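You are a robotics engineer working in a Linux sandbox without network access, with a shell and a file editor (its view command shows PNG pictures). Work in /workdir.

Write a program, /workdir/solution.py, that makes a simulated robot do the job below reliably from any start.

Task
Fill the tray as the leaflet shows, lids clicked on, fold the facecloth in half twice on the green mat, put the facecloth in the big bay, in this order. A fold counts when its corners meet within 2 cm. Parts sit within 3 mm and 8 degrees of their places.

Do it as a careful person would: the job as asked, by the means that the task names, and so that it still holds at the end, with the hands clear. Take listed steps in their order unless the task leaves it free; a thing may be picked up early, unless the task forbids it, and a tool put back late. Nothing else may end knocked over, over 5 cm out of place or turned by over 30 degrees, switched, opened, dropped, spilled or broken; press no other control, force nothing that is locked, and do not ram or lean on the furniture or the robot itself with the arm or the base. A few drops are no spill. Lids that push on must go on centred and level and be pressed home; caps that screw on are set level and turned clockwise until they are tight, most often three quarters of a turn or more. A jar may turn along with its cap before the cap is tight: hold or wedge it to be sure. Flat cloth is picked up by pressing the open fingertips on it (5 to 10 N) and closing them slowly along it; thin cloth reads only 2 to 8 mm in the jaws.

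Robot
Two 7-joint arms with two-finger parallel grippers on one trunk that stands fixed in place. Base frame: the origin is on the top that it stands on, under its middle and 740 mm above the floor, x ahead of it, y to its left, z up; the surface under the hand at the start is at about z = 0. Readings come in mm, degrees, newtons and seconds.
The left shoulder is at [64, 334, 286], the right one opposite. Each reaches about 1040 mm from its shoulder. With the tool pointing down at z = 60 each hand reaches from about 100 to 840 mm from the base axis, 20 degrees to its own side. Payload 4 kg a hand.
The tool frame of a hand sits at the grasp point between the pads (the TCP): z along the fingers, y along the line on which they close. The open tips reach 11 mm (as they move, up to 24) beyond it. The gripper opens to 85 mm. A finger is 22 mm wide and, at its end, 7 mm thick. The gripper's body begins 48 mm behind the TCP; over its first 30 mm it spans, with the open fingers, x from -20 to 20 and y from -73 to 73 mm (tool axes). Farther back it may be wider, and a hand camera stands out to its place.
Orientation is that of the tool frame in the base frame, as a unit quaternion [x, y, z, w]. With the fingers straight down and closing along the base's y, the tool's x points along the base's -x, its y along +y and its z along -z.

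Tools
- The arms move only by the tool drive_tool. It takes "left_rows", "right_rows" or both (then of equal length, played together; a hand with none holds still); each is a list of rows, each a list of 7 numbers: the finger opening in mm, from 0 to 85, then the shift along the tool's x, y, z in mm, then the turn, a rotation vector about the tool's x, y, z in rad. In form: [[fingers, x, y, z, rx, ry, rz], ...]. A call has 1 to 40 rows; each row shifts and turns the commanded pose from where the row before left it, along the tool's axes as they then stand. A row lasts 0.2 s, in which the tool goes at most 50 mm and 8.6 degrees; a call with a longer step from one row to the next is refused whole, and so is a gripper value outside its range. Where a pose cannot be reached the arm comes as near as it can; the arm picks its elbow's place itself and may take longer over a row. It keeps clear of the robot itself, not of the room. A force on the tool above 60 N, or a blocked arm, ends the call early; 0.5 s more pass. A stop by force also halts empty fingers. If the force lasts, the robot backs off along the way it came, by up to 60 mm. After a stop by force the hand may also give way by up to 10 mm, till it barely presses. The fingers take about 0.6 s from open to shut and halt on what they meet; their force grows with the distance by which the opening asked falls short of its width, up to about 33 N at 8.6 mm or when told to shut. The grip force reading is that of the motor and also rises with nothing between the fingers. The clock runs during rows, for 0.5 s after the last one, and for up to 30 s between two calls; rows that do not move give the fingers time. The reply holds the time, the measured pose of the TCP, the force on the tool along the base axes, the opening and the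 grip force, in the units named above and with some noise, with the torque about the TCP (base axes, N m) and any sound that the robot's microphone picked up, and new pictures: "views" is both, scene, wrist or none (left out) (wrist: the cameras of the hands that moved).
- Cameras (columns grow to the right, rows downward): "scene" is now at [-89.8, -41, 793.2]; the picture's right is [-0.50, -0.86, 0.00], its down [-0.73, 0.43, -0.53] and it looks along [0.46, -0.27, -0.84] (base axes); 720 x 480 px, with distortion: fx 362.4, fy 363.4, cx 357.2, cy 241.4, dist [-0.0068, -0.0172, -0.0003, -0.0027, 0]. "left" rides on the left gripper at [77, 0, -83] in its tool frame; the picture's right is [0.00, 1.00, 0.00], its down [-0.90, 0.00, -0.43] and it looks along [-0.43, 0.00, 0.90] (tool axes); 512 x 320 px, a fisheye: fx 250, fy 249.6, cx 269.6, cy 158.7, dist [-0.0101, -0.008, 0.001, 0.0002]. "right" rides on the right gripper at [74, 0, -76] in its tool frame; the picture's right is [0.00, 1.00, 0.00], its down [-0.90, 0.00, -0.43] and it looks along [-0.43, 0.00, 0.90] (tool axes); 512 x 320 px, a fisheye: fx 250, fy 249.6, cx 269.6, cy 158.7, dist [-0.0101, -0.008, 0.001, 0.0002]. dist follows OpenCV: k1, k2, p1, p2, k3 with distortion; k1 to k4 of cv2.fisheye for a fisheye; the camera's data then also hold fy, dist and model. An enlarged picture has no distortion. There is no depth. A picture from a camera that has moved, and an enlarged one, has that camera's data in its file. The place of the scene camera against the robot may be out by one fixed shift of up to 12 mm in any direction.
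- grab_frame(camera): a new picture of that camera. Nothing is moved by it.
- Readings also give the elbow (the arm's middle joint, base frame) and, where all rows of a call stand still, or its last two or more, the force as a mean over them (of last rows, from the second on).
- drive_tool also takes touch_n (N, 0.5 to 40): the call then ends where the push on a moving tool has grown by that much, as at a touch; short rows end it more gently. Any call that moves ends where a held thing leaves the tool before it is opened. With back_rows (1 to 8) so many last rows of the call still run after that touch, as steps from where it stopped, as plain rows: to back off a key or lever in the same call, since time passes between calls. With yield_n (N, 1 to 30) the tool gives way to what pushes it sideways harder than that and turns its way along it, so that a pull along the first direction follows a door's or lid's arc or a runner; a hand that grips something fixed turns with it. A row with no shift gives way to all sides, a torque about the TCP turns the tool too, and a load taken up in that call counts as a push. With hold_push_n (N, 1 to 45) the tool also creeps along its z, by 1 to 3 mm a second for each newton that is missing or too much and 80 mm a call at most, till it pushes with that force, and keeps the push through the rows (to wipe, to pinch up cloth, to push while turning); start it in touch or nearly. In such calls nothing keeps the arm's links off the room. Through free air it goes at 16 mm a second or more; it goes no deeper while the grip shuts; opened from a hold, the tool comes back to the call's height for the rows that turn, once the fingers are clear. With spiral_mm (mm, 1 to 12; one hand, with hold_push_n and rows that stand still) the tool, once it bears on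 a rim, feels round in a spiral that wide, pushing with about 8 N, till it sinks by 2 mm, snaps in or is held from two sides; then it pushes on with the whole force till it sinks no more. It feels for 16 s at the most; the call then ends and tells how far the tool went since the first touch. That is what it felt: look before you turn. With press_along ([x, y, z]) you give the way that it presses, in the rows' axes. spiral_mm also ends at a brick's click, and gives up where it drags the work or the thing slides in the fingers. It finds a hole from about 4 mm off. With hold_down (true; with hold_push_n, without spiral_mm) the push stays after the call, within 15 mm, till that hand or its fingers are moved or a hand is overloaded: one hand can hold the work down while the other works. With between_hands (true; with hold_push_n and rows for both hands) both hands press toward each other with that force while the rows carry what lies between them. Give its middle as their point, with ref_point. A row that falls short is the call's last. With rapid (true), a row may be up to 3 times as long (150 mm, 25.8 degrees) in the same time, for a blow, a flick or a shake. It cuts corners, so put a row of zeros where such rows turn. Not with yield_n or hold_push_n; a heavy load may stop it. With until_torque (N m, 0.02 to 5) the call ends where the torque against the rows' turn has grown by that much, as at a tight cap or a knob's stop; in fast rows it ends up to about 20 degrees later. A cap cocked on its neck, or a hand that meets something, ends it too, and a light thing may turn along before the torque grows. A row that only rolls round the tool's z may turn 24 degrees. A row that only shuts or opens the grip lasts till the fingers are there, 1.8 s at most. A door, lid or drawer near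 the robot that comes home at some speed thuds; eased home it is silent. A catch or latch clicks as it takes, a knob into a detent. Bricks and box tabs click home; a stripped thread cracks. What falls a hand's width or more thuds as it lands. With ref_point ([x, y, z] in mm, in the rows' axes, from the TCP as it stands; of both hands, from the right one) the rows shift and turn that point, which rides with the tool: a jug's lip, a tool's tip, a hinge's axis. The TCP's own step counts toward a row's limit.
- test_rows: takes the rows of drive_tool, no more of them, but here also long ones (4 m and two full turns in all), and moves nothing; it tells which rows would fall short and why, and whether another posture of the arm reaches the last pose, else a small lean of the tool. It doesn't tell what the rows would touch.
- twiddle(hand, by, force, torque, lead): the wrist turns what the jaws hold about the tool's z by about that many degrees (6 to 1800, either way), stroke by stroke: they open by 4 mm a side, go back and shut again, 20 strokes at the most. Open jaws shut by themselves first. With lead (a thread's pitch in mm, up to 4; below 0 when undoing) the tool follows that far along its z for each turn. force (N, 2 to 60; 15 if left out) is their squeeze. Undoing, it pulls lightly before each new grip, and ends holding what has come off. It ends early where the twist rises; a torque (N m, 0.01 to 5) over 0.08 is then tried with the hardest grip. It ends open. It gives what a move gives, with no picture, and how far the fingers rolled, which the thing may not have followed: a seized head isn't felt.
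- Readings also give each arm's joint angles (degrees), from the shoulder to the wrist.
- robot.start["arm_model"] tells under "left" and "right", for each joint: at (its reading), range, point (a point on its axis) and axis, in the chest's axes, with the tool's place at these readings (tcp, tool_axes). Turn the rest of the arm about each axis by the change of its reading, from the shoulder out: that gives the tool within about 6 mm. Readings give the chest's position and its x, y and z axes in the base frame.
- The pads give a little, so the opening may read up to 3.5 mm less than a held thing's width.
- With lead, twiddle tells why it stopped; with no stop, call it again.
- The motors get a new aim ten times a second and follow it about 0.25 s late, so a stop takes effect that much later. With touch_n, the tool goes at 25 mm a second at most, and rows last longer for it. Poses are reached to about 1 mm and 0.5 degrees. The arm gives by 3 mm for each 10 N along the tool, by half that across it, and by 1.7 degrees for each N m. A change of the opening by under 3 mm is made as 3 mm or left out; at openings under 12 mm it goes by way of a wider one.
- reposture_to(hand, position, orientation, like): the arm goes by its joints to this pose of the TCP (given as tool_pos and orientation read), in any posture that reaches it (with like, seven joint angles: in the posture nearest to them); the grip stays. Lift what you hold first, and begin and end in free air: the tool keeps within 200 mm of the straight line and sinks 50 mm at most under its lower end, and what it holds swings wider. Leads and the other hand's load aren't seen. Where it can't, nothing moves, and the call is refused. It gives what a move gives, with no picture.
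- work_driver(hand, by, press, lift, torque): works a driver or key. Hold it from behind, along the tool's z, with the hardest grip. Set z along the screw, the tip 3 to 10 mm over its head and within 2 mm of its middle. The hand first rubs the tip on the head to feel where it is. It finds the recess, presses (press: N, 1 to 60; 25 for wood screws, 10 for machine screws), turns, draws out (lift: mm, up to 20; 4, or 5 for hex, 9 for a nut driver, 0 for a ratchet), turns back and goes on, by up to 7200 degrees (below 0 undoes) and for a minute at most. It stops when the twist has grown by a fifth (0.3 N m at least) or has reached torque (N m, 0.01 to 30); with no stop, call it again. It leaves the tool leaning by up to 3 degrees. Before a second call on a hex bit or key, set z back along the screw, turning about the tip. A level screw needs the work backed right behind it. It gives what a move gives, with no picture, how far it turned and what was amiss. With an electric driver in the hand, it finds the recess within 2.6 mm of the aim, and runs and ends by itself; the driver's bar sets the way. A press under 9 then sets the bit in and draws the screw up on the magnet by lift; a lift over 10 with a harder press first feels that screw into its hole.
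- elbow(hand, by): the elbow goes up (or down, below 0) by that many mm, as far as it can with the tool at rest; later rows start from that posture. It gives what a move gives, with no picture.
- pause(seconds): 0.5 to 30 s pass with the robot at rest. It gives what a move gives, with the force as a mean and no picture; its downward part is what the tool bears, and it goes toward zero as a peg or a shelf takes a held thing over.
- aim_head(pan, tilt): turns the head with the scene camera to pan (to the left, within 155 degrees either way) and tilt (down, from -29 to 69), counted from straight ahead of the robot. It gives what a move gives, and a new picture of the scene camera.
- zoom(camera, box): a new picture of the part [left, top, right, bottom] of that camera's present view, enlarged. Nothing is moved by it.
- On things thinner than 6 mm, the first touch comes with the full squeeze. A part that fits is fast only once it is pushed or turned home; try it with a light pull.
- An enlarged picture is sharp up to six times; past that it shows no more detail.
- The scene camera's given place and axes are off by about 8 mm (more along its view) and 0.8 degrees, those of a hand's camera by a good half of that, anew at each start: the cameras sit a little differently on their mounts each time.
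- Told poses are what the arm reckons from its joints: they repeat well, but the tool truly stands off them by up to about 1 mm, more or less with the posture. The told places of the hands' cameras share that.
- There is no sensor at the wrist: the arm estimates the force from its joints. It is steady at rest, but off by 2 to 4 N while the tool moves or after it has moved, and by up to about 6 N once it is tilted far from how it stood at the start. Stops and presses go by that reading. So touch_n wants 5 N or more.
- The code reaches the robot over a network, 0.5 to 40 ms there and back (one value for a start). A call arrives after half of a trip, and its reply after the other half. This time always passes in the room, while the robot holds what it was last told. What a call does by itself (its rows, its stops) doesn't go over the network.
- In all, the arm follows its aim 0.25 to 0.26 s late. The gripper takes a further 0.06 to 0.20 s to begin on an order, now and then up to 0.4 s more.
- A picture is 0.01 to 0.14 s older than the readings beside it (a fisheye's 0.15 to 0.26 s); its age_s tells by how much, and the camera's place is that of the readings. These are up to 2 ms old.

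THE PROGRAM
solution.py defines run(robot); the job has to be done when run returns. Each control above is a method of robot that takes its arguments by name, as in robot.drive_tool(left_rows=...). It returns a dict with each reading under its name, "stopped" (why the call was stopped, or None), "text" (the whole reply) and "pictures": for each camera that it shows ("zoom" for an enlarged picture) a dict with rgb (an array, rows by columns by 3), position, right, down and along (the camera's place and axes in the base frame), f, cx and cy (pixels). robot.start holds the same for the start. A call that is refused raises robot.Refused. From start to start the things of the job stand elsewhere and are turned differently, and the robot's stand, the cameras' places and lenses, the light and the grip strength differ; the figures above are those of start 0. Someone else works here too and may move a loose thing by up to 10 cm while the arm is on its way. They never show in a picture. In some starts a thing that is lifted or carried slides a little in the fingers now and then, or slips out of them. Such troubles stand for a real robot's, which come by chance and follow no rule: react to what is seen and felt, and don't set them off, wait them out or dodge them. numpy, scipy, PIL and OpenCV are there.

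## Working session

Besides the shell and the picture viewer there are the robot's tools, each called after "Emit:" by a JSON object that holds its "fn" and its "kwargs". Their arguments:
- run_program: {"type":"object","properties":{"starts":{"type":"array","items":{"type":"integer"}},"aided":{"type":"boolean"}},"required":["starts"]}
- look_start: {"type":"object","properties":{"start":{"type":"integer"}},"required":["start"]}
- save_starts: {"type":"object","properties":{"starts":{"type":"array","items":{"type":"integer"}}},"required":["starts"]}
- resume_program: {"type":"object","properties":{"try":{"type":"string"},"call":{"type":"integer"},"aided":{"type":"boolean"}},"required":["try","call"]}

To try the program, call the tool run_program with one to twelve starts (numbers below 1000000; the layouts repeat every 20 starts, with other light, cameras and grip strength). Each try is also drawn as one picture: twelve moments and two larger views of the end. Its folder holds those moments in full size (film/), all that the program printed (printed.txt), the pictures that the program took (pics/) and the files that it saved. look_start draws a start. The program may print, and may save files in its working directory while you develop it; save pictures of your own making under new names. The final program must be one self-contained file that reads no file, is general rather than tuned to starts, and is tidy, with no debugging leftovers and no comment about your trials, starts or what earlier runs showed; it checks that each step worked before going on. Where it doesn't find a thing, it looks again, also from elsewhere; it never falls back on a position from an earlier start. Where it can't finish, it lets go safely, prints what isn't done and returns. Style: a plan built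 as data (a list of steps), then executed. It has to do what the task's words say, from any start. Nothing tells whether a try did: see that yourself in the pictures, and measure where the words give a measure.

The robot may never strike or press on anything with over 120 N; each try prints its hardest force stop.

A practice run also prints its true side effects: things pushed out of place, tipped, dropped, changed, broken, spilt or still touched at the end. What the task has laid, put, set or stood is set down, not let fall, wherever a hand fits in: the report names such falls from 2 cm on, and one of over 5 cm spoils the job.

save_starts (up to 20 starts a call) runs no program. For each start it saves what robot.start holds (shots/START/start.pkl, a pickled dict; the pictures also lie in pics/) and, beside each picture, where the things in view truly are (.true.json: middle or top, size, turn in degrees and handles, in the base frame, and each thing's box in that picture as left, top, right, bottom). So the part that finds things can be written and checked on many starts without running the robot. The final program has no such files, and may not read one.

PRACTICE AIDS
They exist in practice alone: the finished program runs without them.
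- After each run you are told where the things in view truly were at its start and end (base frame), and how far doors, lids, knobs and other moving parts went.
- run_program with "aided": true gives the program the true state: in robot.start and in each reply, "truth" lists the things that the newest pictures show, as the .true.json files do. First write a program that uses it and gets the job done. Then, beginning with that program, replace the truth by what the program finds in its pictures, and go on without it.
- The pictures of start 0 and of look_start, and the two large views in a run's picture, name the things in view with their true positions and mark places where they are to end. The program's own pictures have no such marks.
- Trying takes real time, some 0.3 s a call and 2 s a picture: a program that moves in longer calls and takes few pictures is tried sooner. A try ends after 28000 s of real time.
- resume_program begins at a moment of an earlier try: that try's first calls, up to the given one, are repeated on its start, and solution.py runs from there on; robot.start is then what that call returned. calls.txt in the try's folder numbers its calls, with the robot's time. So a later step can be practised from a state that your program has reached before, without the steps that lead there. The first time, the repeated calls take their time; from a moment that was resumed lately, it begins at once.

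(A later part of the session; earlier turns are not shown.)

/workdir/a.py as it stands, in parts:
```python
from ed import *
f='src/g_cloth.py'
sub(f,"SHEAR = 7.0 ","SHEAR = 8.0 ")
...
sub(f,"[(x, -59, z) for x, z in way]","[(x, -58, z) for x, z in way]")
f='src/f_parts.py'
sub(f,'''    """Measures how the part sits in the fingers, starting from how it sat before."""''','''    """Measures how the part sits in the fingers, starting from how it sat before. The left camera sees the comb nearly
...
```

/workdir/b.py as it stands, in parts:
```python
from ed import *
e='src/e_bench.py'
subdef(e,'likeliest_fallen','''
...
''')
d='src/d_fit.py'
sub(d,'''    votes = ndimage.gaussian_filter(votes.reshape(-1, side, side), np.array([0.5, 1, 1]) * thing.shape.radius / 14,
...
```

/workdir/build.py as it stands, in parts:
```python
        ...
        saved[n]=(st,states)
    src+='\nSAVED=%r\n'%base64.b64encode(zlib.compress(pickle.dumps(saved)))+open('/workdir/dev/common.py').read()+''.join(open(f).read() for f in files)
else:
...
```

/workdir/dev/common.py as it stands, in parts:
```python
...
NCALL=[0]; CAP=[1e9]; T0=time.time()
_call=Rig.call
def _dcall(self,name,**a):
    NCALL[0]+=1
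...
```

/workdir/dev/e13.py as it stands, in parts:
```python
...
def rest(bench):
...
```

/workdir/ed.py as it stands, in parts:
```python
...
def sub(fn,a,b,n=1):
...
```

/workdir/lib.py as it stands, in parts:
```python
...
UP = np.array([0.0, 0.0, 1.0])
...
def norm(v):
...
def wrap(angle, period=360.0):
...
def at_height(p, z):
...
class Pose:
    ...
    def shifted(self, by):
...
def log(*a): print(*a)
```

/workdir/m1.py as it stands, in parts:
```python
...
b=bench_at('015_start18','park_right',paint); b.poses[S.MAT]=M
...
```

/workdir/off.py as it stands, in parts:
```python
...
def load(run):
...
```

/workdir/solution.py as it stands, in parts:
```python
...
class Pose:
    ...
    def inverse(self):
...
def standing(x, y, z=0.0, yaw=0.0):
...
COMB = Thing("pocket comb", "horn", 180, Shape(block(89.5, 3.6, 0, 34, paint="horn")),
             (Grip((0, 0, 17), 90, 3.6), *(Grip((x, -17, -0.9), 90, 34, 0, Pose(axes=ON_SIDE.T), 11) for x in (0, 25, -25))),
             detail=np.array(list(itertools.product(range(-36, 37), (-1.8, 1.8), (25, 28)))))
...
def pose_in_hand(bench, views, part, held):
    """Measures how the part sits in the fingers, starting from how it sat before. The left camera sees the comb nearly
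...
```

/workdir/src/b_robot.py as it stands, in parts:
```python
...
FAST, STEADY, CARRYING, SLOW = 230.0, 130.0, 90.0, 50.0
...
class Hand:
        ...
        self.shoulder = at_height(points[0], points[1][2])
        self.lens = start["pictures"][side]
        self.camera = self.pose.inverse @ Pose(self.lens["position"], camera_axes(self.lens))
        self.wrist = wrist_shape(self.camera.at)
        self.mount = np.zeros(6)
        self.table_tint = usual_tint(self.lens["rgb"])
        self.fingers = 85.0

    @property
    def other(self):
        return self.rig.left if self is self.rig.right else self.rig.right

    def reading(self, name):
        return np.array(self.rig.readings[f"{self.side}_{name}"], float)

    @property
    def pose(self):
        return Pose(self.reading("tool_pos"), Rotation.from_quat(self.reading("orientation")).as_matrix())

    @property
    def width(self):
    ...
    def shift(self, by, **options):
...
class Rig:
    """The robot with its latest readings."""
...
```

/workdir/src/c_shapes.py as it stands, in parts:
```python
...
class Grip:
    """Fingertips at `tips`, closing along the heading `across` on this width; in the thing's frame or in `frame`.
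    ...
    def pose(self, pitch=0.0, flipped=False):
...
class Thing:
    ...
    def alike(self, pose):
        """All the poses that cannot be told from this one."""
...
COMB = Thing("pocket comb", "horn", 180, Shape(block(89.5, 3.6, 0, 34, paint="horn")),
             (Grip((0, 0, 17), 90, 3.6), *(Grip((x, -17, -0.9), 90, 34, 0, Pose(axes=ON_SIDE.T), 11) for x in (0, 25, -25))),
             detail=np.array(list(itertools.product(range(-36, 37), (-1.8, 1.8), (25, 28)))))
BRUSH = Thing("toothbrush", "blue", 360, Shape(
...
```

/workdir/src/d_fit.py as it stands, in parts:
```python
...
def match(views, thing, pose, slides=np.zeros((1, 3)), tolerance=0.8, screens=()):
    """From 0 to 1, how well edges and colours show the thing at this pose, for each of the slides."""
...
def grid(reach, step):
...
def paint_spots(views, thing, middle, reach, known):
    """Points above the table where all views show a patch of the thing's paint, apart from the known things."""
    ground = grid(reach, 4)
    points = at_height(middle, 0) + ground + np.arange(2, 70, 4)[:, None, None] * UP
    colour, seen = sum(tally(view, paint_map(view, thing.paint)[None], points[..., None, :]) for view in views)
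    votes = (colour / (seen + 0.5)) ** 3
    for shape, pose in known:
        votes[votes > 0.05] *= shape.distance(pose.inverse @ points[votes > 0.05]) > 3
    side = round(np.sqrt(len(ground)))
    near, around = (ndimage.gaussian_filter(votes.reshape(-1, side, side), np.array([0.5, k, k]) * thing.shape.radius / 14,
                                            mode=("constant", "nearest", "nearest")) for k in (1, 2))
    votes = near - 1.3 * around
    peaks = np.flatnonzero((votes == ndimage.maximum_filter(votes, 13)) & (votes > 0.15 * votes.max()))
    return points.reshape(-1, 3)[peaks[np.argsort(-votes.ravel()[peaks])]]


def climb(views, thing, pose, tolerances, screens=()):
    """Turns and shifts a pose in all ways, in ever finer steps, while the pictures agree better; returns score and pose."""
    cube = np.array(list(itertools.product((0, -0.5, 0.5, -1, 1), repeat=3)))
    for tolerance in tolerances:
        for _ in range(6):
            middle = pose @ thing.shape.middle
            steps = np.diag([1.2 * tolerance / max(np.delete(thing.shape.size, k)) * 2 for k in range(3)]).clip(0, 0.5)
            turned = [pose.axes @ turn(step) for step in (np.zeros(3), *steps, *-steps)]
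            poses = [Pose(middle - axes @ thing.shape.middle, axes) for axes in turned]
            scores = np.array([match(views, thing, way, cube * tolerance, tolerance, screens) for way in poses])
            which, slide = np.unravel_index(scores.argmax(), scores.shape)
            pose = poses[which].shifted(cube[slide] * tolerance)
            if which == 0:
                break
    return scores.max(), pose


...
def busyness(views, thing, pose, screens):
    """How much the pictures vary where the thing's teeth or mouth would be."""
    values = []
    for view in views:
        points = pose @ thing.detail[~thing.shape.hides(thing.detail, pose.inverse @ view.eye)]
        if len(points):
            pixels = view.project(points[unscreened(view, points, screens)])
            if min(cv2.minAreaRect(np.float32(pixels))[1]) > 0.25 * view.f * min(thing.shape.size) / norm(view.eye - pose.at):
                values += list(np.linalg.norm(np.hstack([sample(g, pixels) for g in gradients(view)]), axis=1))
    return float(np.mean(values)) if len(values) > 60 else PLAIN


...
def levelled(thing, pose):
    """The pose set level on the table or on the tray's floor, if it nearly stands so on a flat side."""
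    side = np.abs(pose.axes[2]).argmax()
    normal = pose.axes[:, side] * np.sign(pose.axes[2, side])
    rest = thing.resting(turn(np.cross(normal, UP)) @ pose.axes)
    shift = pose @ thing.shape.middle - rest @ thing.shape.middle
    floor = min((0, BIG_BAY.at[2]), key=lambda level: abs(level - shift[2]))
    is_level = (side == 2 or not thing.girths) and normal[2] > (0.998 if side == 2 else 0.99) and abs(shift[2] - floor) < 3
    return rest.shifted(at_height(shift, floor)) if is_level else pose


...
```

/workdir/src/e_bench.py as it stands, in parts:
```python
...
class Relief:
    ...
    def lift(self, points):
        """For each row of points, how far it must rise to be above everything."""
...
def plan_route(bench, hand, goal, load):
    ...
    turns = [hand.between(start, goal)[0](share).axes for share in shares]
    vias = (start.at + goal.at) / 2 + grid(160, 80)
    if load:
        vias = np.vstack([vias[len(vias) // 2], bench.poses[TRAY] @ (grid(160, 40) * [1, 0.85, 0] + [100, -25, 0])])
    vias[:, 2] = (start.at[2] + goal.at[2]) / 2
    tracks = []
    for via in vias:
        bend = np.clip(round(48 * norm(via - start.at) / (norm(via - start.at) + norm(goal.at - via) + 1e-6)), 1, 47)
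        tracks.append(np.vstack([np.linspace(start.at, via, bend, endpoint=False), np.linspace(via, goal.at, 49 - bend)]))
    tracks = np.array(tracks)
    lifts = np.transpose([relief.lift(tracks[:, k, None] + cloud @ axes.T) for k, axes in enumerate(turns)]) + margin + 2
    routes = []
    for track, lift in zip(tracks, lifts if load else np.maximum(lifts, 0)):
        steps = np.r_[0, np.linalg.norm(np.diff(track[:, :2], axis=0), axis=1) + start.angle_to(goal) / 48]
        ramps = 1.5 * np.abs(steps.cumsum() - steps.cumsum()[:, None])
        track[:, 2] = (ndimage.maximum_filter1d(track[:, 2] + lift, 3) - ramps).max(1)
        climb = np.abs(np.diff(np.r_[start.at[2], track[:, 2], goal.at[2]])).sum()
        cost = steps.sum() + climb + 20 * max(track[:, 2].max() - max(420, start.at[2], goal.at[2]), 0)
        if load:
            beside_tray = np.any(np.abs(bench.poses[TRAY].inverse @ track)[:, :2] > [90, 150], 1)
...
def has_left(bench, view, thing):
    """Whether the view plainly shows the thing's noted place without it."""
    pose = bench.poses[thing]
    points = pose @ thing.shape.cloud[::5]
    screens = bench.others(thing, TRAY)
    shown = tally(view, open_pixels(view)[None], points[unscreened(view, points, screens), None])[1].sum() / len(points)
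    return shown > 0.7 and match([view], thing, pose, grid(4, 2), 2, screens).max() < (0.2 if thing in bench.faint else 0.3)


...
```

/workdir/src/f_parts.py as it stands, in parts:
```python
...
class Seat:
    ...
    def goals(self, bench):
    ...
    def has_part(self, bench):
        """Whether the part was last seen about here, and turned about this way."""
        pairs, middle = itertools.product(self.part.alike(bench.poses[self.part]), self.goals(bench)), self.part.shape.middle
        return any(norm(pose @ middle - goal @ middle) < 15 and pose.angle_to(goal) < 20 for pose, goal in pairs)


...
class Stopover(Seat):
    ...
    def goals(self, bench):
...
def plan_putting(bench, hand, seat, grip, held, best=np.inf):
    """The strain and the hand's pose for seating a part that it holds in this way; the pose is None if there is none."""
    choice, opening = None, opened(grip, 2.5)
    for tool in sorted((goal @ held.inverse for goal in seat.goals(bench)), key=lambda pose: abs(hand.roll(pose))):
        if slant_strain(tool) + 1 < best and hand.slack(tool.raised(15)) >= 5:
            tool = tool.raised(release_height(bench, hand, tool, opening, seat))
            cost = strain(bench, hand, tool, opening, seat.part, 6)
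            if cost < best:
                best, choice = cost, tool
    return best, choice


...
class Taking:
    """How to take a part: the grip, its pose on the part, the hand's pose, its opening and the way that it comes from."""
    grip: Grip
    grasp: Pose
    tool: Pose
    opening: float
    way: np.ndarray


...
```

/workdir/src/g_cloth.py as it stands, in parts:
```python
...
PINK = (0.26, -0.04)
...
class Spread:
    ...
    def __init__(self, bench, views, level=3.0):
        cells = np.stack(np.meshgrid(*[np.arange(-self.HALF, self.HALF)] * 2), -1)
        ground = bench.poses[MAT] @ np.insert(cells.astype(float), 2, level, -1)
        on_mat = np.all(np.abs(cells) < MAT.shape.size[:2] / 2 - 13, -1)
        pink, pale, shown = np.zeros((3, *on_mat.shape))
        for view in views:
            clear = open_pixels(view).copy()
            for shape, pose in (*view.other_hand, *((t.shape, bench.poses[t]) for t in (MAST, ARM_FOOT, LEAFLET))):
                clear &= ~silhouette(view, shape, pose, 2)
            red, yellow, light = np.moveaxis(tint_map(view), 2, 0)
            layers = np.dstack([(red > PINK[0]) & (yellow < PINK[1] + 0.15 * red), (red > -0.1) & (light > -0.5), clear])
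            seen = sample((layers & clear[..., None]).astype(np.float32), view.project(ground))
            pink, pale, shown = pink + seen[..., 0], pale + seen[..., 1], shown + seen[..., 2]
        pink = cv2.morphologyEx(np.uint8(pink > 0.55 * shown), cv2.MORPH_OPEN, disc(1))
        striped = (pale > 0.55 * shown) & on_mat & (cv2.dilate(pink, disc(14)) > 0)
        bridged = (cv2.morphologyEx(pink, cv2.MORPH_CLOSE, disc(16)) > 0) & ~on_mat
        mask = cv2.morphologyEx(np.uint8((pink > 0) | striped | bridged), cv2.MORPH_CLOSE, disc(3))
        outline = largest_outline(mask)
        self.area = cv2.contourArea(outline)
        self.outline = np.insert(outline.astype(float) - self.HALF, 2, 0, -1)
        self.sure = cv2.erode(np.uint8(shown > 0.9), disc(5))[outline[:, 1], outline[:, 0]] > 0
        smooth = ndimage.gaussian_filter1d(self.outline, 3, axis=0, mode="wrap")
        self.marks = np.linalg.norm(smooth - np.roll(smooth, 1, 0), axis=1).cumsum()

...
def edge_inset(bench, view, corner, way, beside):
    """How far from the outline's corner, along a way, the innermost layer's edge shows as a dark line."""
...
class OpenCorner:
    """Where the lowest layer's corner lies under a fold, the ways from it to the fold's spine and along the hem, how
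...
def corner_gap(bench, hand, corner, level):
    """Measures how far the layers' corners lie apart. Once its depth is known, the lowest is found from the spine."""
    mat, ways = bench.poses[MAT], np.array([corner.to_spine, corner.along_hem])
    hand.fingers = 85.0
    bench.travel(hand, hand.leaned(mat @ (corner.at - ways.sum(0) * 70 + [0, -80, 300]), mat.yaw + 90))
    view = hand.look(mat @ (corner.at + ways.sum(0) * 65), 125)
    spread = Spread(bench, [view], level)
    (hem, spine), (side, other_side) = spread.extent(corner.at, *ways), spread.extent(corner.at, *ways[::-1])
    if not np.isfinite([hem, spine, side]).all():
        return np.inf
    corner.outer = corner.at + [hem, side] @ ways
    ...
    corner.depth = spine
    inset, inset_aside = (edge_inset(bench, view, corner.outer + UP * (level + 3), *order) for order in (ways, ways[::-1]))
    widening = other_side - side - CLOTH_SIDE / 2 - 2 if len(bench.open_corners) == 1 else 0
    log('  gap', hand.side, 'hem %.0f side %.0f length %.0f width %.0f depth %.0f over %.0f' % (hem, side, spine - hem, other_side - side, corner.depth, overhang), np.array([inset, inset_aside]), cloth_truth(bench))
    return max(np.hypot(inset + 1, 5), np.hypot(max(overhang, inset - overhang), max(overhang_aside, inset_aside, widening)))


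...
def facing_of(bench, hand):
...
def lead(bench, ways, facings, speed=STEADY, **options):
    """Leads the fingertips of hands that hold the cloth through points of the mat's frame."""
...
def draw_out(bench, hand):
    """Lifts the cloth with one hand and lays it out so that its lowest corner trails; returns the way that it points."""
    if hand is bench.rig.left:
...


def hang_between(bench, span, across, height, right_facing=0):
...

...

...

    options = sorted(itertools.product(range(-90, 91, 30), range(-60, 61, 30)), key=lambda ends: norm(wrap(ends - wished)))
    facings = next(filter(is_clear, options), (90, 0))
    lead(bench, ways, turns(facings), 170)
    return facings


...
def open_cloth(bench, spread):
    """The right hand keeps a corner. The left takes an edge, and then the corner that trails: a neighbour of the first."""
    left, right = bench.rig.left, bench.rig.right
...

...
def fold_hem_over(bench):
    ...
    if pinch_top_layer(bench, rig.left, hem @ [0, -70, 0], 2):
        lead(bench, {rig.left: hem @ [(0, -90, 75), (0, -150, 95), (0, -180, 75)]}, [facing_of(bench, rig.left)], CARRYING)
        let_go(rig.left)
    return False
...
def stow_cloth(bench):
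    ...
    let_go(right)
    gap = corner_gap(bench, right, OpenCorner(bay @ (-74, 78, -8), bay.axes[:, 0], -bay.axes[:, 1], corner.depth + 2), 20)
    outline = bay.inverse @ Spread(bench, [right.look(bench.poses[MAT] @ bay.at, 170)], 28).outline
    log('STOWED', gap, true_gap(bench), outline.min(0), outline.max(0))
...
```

```bash
cd /workdir && cp -r src src_bak_038pre && sed -n 38,50p src/b_robot.py && cat > e1.py <<'EOF'
from ed import *
sub('src/b_robot.py','''    @property
    def force(self):
        return self.reading("ft_force")

''','')
sub('dev/common.py','_call=Rig.call\n','Hand.force=property(lambda s:s.reading("ft_force"))\n_call=Rig.call\n')
sub('src/c_shapes.py','(Grip((0, 0, 17), 90, 3.6), *(Grip','(Grip((0, 0, 17), 90, 3.6),\n              *(Grip')
sub('src/d_fit.py','''    side = round(np.sqrt(len(ground)))
    near, around = (ndimage.gaussian_filter(votes.reshape(-1, side, side), np.array([0.5, k, k]) * thing.shape.radius / 14,
''','''    side, radius = round(np.sqrt(len(ground))), thing.shape.radius
    near, around = (ndimage.gaussian_filter(votes.reshape(-1, side, side), np.array([0.5, k, k]) * radius / 14,
''')
sub('src/d_fit.py','Turns and shifts a pose in all ways, in ever finer steps, while the pictures agree better; returns score and pose.','Turns and shifts a pose in ever finer steps while the pictures agree better; returns score and pose.')
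sub('src/d_fit.py','''            if min(cv2.minAreaRect(np.float32(pixels))[1]) > 0.25 * view.f * min(thing.shape.size) / norm(view.eye - pose.at):
''','''            breadth = min(cv2.minAreaRect(np.float32(pixels))[1])
            if breadth > 0.25 * view.f * min(thing.shape.size) / norm(view.eye - pose.at):
''')
sub('src/d_fit.py','''    is_level = (side == 2 or not thing.girths) and normal[2] > (0.998 if side == 2 else 0.99) and abs(shift[2] - floor) < 3
    return rest.shifted(at_height(shift, floor)) if is_level else pose''','''    is_level = (side == 2 or not thing.girths) and normal[2] > (0.998 if side == 2 else 0.99)
    return rest.shifted(at_height(shift, floor)) if is_level and abs(shift[2] - floor) < 3 else pose''')
sub('src/e_bench.py','''        tracks.append(np.vstack([np.linspace(start.at, via, bend, endpoint=False), np.linspace(via, goal.at, 49 - bend)]))
''','''        tracks.append(np.vstack([np.linspace(start.at, via, bend, endpoint=False),
                                 np.linspace(via, goal.at, 49 - bend)]))
''')
sub('src/e_bench.py','''    lifts = np.transpose([relief.lift(tracks[:, k, None] + cloud @ axes.T) for k, axes in enumerate(turns)]) + margin + 2
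''','''    lifts = np.transpose([relief.lift(tracks[:, k, None] + cloud @ axes.T) + margin + 2
                          for k, axes in enumerate(turns)])
''')
sub('src/e_bench.py','''    return shown > 0.7 and match([view], thing, pose, grid(4, 2), 2, screens).max() < (0.2 if thing in bench.faint else 0.3)
''','''    needed = 0.2 if thing in bench.faint else 0.3
    return shown > 0.7 and match([view], thing, pose, grid(4, 2), 2, screens).max() < needed
''')
sub('src/f_parts.py','''        pairs, middle = itertools.product(self.part.alike(bench.poses[self.part]), self.goals(bench)), self.part.shape.middle
''','''        pairs = itertools.product(self.part.alike(bench.poses[self.part]), self.goals(bench))
        middle = self.part.shape.middle
''')
sub('src/f_parts.py',"The strain and the hand's pose for seating a part that it holds in this way; the pose is None if there is none.","The strain and the hand's pose (None if there is none) for seating a part that it holds in this way.")
sub('src/f_parts.py',"How to take a part: the grip, its pose on the part, the hand's pose, its opening and the way that it comes from.","How to take a part: the grip, its pose on the part, the hand's pose, its opening and where it comes from.")
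sub('src/g_cloth.py','''            layers = np.dstack([(red > PINK[0]) & (yellow < PINK[1] + 0.15 * red), (red > -0.1) & (light > -0.5), clear])
''','''            is_pink, is_pale = (red > PINK[0]) & (yellow < PINK[1] + 0.15 * red), (red > -0.1) & (light > -0.5)
            layers = np.dstack([is_pink, is_pale, clear])
''')
sub('src/g_cloth.py','''    inset, inset_aside = (edge_inset(bench, view, corner.outer + UP * (level + 3), *order) for order in (ways, ways[::-1]))
''','''    inset, inset_aside = (edge_inset(bench, view, corner.outer + UP * (level + 3), *order)
                          for order in (ways, ways[::-1]))
''')
sub('src/g_cloth.py','''    return max(np.hypot(inset + 1, 5), np.hypot(max(overhang, inset - overhang), max(overhang_aside, inset_aside, widening)))
''','''    along, aside = max(overhang, inset - overhang), max(overhang_aside, inset_aside, widening)
    return max(np.hypot(inset + 1, 5), np.hypot(along, aside))
''')
sub('src/g_cloth.py',"Lifts the cloth with one hand and lays it out so that its lowest corner trails; returns the way that it points.","Lifts the cloth with one hand and lays it out so that its lowest corner trails; returns where that points.")
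sub('src/g_cloth.py','''    options = sorted(itertools.product(range(-90, 91, 30), range(-60, 61, 30)), key=lambda ends: norm(wrap(ends - wished)))
''','''    options = sorted(itertools.product(range(-90, 91, 30), range(-60, 61, 30)),
                     key=lambda ends: norm(wrap(ends - wished)))
''')
sub('src/g_cloth.py',"The right hand keeps a corner. The left takes an edge, and then the corner that trails: a neighbour of the first.","The right hand keeps a corner. The left takes an edge, then the corner that trails: a neighbour of the first.")
sub('src/g_cloth.py','''        lead(bench, {rig.left: hem @ [(0, -90, 75), (0, -150, 95), (0, -180, 75)]}, [facing_of(bench, rig.left)], CARRYING)
''','''        way = hem @ [(0, -90, 75), (0, -150, 95), (0, -180, 75)]
        lead(bench, {rig.left: way}, [facing_of(bench, rig.left)], CARRYING)
''')
sub('src/g_cloth.py','''    gap = corner_gap(bench, right, OpenCorner(bay @ (-74, 78, -8), bay.axes[:, 0], -bay.axes[:, 1], corner.depth + 2), 20)
''','''    stowed = OpenCorner(bay @ (-74, 78, -8), bay.axes[:, 0], -bay.axes[:, 1], corner.depth + 2)
    gap = corner_gap(bench, right, stowed, 20)
''')
EOF
python3 e1.py && python3 build.py && python3 lint.py -u; grep -n "def stow_cloth" -A32 src/g_cloth.py; grep -n "way = hem" -B14 -A6 src/g_cloth.py; grep -n "def corner_gap" -A22 src/g_cloth.py; grep -n "is_pink, is_pale" -B14 -A14 src/g_cloth.py
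```

```text
    @property
    def width(self):
        return float(self.reading("width"))

    @property
    def force(self):
        return self.reading("ft_force")

    def outward(self, point):
        return heading(np.asarray(point) - self.shoulder)

    def wrist_angles(self, pose):
unused local picture camera_axes
unused local point leaned
unused local facing leaned
unused local first drive
unused local length fence
unused local width fence
unused local wall fence
unused local z0 fence
unused local z1 fence
unused local x fence
unused local y fence
unused local paint fence
unused local points hides
unused local eye hides
unused local skin hides
unused local points distance
unused local pose alike
unused local image gradients
unused local gx edge_maps
unused local gy edge_maps
unused local rest turned_ways
unused local views climb
unused local screens climb
unused local middle climb
unused local g genexpr
unused local base slopes_of
unused local blur solve_scans
unused local slide refine
unused local change lambda
unused local shape fit_mount
unused local relief plan_route
unused local without others
unused local tolerance spot
unused local facing_change survey
unused local hand survey
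unused local tray survey
unused local middle find_parts
unused local is_free likeliest_fallen
unused local hand find_again
unused local view keep_track
unused local place goals
unused local views measure
unused local play measure
unused local pose measure
unused local thing both_look
unused local pose both_look
unused local spare both_look
unused local hidden_by track_tray
unused local reply slide_in
unused local aside extent
unused local facing holding_pose
unused local ways holding_pose
unused local step pinch
unused local height let_go
unused local bench back_away
unused local span side_by_side
unused local way side_by_side
unused local frame side_by_side
unused local side side_by_side
unused local span hang_between
unused local shift put_cloth_down
unused local hem see_hem
unused {'run'}
unused methods []
long []
608:def stow_cloth(bench):
609-    """Draws the folded cloth by its spine over the tray's wall into the big bay."""
610-    right, corner = bench.rig.right, bench.open_corners[0]
611-    bay = bench.poses[MAT].inverse @ bench.poses[TRAY] @ BIG_BAY
612-    spine = standing(*corner.at, heading(corner.to_spine)) @ standing(corner.depth, -76)
613-    park(bench, bench.rig.left)
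614-    if not pinch(bench, right, spine @ [8, 0, 0], [spine.yaw + 180], 46, 12):
615-        raise Slipped
616-    way = [spine @ (-15, 0, 35), *(bay @ [(-150, 0, 45), (-60, 0, 45), (35, 0, 42), (52, 0, 16)])]
617-    lead(bench, {right: way}, [90 + bay.yaw], CARRYING)
618-    let_go(right)
619-    stowed = OpenCorner(bay @ (-74, 78, -8), bay.axes[:, 0], -bay.axes[:, 1], corner.depth + 2)
620-    gap = corner_gap(bench, right, stowed, 20)
621-    outline = bay.inverse @ Spread(bench, [right.look(bench.poses[MAT] @ bay.at, 170)], 28).outline
622-    log('STOWED', gap, true_gap(bench), outline.min(0), outline.max(0))
623-    if np.any(np.abs(outline[:, :2]) > BIG_BAY_SIZE / 2 + 8):
624-        raise StepFailed("the facecloth does not lie within the big bay")
625-    if gap > SQUARE_GAP:
626-        raise StepFailed("the facecloth's corners do not meet in the big bay")
521-        return False
522-    for way in ([(-135, 105), (-88, 68), (-58, 36)], [(-36, 23)], [(-30, 18)]):
523-        lead(bench, side_by_side(rig, span, way, hem @ standing(-SHEAR, 0)), [hem.yaw] * 2, CARRYING, rest=1)
524-        hem = see_hem(bench, hem) or hem
525-    let_go(*hands)
526-    bench.open_corners = [OpenCorner(hem @ [side * CLOTH_SIDE / 2, 0, 0], -hem.axes[:, 1], -side * hem.axes[:, 0])
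527-                          for side in (-1, 1)]
528-    gap = max(corner_gap(bench, *pair, 6) for pair in zip(hands, bench.open_corners))
529-    log('GAP', 6, gap, true_gap(bench))
530-    if gap < STRIP_GAP:
531-        return True
532-    bench.open_corners = []
533-    park(bench, rig.right)
534-    if pinch_top_layer(bench, rig.left, hem @ [0, -70, 0], 2):
535:        way = hem @ [(0, -90, 75), (0, -150, 95), (0, -180, 75)]
536-        lead(bench, {rig.left: way}, [facing_of(bench, rig.left)], CARRYING)
537-        let_go(rig.left)
538-    return False
539-
540-
541-def fetch_cloth(bench):
182:def corner_gap(bench, hand, corner, level):
183-    """Measures how far the layers' corners lie apart. Once its depth is known, the lowest is found from the spine."""
184-    mat, ways = bench.poses[MAT], np.array([corner.to_spine, corner.along_hem])
185-    hand.fingers = 85.0
186-    bench.travel(hand, hand.leaned(mat @ (corner.at - ways.sum(0) * 70 + [0, -80, 300]), mat.yaw + 90))
187-    view = hand.look(mat @ (corner.at + ways.sum(0) * 65), 125)
188-    spread = Spread(bench, [view], level)
189-    (hem, spine), (side, other_side) = spread.extent(corner.at, *ways), spread.extent(corner.at, *ways[::-1])
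190-    if not np.isfinite([hem, spine, side]).all():
191-        return np.inf
192-    corner.outer = corner.at + [hem, side] @ ways
193-    overhang, overhang_aside = (spine - hem - corner.depth, 0) if corner.depth else (-hem, -side - 1)
194-    corner.depth = spine
195-    inset, inset_aside = (edge_inset(bench, view, corner.outer + UP * (level + 3), *order)
196-                          for order in (ways, ways[::-1]))
197-    widening = other_side - side - CLOTH_SIDE / 2 - 2 if len(bench.open_corners) == 1 else 0
198-    log('  gap', hand.side, 'hem %.0f side %.0f length %.0f width %.0f depth %.0f over %.0f' % (hem, side, spine - hem, other_side - side, corner.depth, overhang), np.array([inset, inset_aside]), cloth_truth(bench))
199-    along, aside = max(overhang, inset - overhang), max(overhang_aside, inset_aside, widening)
200-    return max(np.hypot(inset + 1, 5), np.hypot(along, aside))
201-
202-
203-# ---------------------------------------------------------------- handling the cloth
204-
30-class Spread:
31-    """The cloth's outline as seen from above, in the mat's frame, on a map with a cell for each millimetre."""
32-    HALF = 450
33-
34-    def __init__(self, bench, views, level=3.0):
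35-        cells = np.stack(np.meshgrid(*[np.arange(-self.HALF, self.HALF)] * 2), -1)
36-        ground = bench.poses[MAT] @ np.insert(cells.astype(float), 2, level, -1)
37-        on_mat = np.all(np.abs(cells) < MAT.shape.size[:2] / 2 - 13, -1)
38-        pink, pale, shown = np.zeros((3, *on_mat.shape))
39-        for view in views:
40-            clear = open_pixels(view).copy()
41-            for shape, pose in (*view.other_hand, *((t.shape, bench.poses[t]) for t in (MAST, ARM_FOOT, LEAFLET))):
42-                clear &= ~silhouette(view, shape, pose, 2)
43-            red, yellow, light = np.moveaxis(tint_map(view), 2, 0)
44:            is_pink, is_pale = (red > PINK[0]) & (yellow < PINK[1] + 0.15 * red), (red > -0.1) & (light > -0.5)
45:            layers = np.dstack([is_pink, is_pale, clear])
46-            seen = sample((layers & clear[..., None]).astype(np.float32), view.project(ground))
47-            pink, pale, shown = pink + seen[..., 0], pale + seen[..., 1], shown + seen[..., 2]
48-        pink = cv2.morphologyEx(np.uint8(pink > 0.55 * shown), cv2.MORPH_OPEN, disc(1))
49-        striped = (pale > 0.55 * shown) & on_mat & (cv2.dilate(pink, disc(14)) > 0)
50-        bridged = (cv2.morphologyEx(pink, cv2.MORPH_CLOSE, disc(16)) > 0) & ~on_mat
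51-        mask = cv2.morphologyEx(np.uint8((pink > 0) | striped | bridged), cv2.MORPH_CLOSE, disc(3))
52-        outline = largest_outline(mask)
53-        self.area = cv2.contourArea(outline)
54-        self.outline = np.insert(outline.astype(float) - self.HALF, 2, 0, -1)
55-        self.sure = cv2.erode(np.uint8(shown > 0.9), disc(5))[outline[:, 1], outline[:, 0]] > 0
56-        smooth = ndimage.gaussian_filter1d(self.outline, 3, axis=0, mode="wrap")
57-        self.marks = np.linalg.norm(smooth - np.roll(smooth, 1, 0), axis=1).cumsum()
58-
59-    def run_from(self, index, way, first=8, last=45):
```

```bash
cd /workdir && grep -n "is_pink\|is_pale\|breadth\|\bstowed\b" solution.py; cat fn.py | head -50; ls runs | tail -13
```

```text
899:            breadth = min(cv2.minAreaRect(np.float32(pixels))[1])
900:            if breadth > 0.25 * view.f * min(thing.shape.size) / norm(view.eye - pose.at):
1814:            is_pink, is_pale = (red > PINK[0]) & (yellow < PINK[1] + 0.15 * red), (red > -0.1) & (light > -0.5)
1815:            layers = np.dstack([is_pink, is_pale, clear])
2300:    """Takes a cloth that was folded or stowed amiss by its top layer, and draws it out over the mat."""
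2374:    stowed = OpenCorner(bay @ (-74, 78, -8), bay.axes[:, 0], -bay.axes[:, 1], corner.depth + 2)
2375:    gap = corner_gap(bench, right, stowed, 20)
import pickle,numpy as np,itertools,sys
G=pickle.load(open('gaps2.pkl','rb'))
for kind in sys.argv[1:]:
    for o in G:
        if o['kind']!=kind: continue
        r=o['rel']; use={'L':[0,1],'R':[3,2]}.get(kind,[0,1,2,3]); mp=max(np.linalg.norm(r[a]-r[b]) for a,b in itertools.combinations(use,2))
        print(kind,o['run'][9:],' '.join('%3.0f,%3.0f'%tuple(r[k]) for k in use[1:]),'max %2.0f | hem %3.0f side %3.0f len %3.0f wid %3.0f ins %2.0f %2.0f'%(mp,o['hem'],o['side'],o['length'],o['width'],*o['ins']))
036_start195
037_start196
037_start197
037_start198
037_start199
037_start200
037_start201
037_start202
037_start203
037_start204
037_start205
037_start206
037_start207
```

```bash
cd /workdir && grep -n "STEP put the pocket comb" -A14 runs/037_start200/log.txt | cut -c1-200 | head -40; cat > fo.py <<'EOF'
from off import *
V=load('037_start200')
vs=[v for v in V if 'comb' in v.tag]
for v in vs: print(v.n,v.side,round(v.opening,1),v.tool.at.round(), [t for t in v.truth if t['name']=='pocket comb'][:1])
EOF
python3 fo.py | cut -c1-260
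```

```text
58:STEP put the pocket comb in its place 101 211.8 837.41 None None
59-pocket comb 101 211.8
60-  plan 0 5 slant 0 pitch 0 w 4
61-  measure brush holder 0.62 d[-1. 0.1 0.] r[-0. 0. 0.1] TRUE[1.9 -0.8 -0.] yaw -1 tilt 0/0
62-  measure brush holder 0.6 d[-0. -0.1 0.] r[-0. 0. -0.] TRUE[1.8 -0.9 -0.] yaw -1 tilt 0/0
63-  gripped 4.0 [0.2 1. 0.8]
64-  in hand 4.0 0.54 0.54 d[0.8 -0.4 -0.2] r[0.7 0.7 -0.] TRUE[1.6 -0.4 -0.1] yaw 0 tilt 0/1
65-  measure tray 0.69 d[0.2 0.1 -0.] r[-0. -0. -0.] TRUE[1.2 -1.1 -0.] yaw -0 tilt 0/0
66-  tray 0.73 d[0.2 0.1 -0.] r[-0. -0. -0.]
67-  down False 0.0 [-0. 0.4 -2.8] [0.2 0.5 0.8] 0
68-  measure pocket comb 0.51 d[1. -0.5 -0.5] r[0.4 0. 0.] TRUE[2.8 -1.8 -0.5] yaw -0 tilt 0/0
69-  seated d[1. -0.5 -0.5] r[0.4 0. 0.]
70-STEP put the toothbrush in its place 123 248.0 909.94 None None
71-toothbrush 123 248.0
72-  plan 0 5 slant 0 pitch 0 w 9
103 right 54.0 [ 648. -602.  118.] [{'name': 'pocket comb', 'centre': [645.0, -601.0, 25.0], 'size': [90.0, 4.0, 34.0], 'yaw': 45.0, 'tilt': 0, 'foot_top_z': [8.0, 42.0]}]
104 right 54.0 [ 648. -602.  118.] [{'name': 'pocket comb', 'centre': [645.0, -601.0, 25.0], 'size': [90.0, 4.0, 34.0], 'yaw': 45.0, 'tilt': 0, 'foot_top_z': [8.0, 42.0]}]
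106 right 16.0 [ 647. -602.   81.] [{'name': 'pocket comb', 'centre': [645.0, -601.0, 25.0], 'size': [90.0, 4.0, 34.0], 'yaw': 45.0, 'tilt': 0, 'foot_top_z': [8.0, 42.0]}]
107 right 16.0 [ 647. -602.   81.] [{'name': 'pocket comb', 'centre': [645.0, -601.0, 25.0], 'size': [90.0, 4.0, 34.0], 'yaw': 45.0, 'tilt': 0, 'foot_top_z': [8.0, 42.0]}]
112 left 85.1 [ 296. -210.  170.] [{'name': 'pocket comb', 'centre': [328.0, -494.0, 49.0], 'size': [90.0, 4.0, 34.0], 'yaw': -45.0, 'tilt': 0, 'foot_top_z': [31.0, 66.0]}]
113 right 4.0 [ 329. -494.   73.] [{'name': 'pocket comb', 'centre': [328.0, -494.0, 49.0], 'size': [90.0, 4.0, 34.0], 'yaw': -45.0, 'tilt': 0, 'foot_top_z': [31.0, 66.0]}]
114 right 4.0 [ 329. -494.   73.] [{'name': 'pocket comb', 'centre': [328.0, -494.0, 49.0], 'size': [90.0, 4.0, 34.0], 'yaw': -45.0, 'tilt': 0, 'foot_top_z': [31.0, 66.0]}]
115 left 85.1 [ 296. -210.  170.] [{'name': 'pocket comb', 'centre': [328.0, -494.0, 49.0], 'size': [90.0, 4.0, 34.0], 'yaw': -45.0, 'tilt': 0, 'foot_top_z': [31.0, 66.0]}]
122 left 85.1 [ 296. -210.  170.] [{'name': 'pocket comb', 'centre': [328.0, -493.0, 25.0], 'size': [90.0, 4.0, 34.0], 'yaw': -45.0, 'tilt': 0, 'foot_top_z': [8.0, 42.0]}]
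123 right 59.9 [ 329. -494.  123.] [{'name': 'pocket comb', 'centre': [328.0, -493.0, 25.0], 'size': [90.0, 4.0, 34.0], 'yaw': -45.0, 'tilt': 0, 'foot_top_z': [8.0, 42.0]}]
```

```bash
cd /workdir && cat > fo.py <<'EOF'
from off import *
V=load('037_start200')
vs={v.n:v for v in V}
lib.off=lambda a,b:(a.at-b.at); lib.terr=lambda *a:''
views=[vs[112],vs[113]]
bench=types.SimpleNamespace(others=lambda *a:[],rig=None)
exp=standing(328,-494,31.5,-45)
held=views[-1].tool.inverse@exp
t=time.time(); r=pose_in_hand(bench,views,COMB,held); print((views[-1].tool@r).at,time.time()-t)
EOF
python3 fo.py; python3 build.py dev/e21.py && timeout 500 python3 m1.py 2>&1 | tail -8; python3 build.py; python3 lint.py; grep -c "log(" solution.py; grep -n "log(" solution.py
```

```text
  in hand 4.0 0.5266624843389343 0.5266624843389343 [-0.   -0.75 -0.84] 
[ 328.53 -493.47   32.34] 0.6756863594055176
refit [5] 9.600000000000001 0.642122745513916
first_fold [182] 340.69999999999976 11.91211199760437
second_fold [195] 366.8999999999998 12.514139890670776
failed the facecloth does not lie within the big bay
stow_cloth [207] 391.1999999999998 13.212379217147827
fetch_cloth [218] 413.4999999999998 13.596667289733887
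4
186:    logs = np.log(cv2.GaussianBlur(rgb.astype(np.float32), (0, 0), 1) + 6)
731:    logs = np.log(cv2.GaussianBlur(view.rgb.astype(np.float32), (0, 0), 1.2) + 30)
796:        blur = int(np.clip(1.5 ** round(np.log(tolerance * view.f / norm(middle - view.eye)) / np.log(1.5)), 2, 25))
1928:    red = sample(np.log(view.rgb[..., 0].astype(np.float32) + 8), view.project(points))
```

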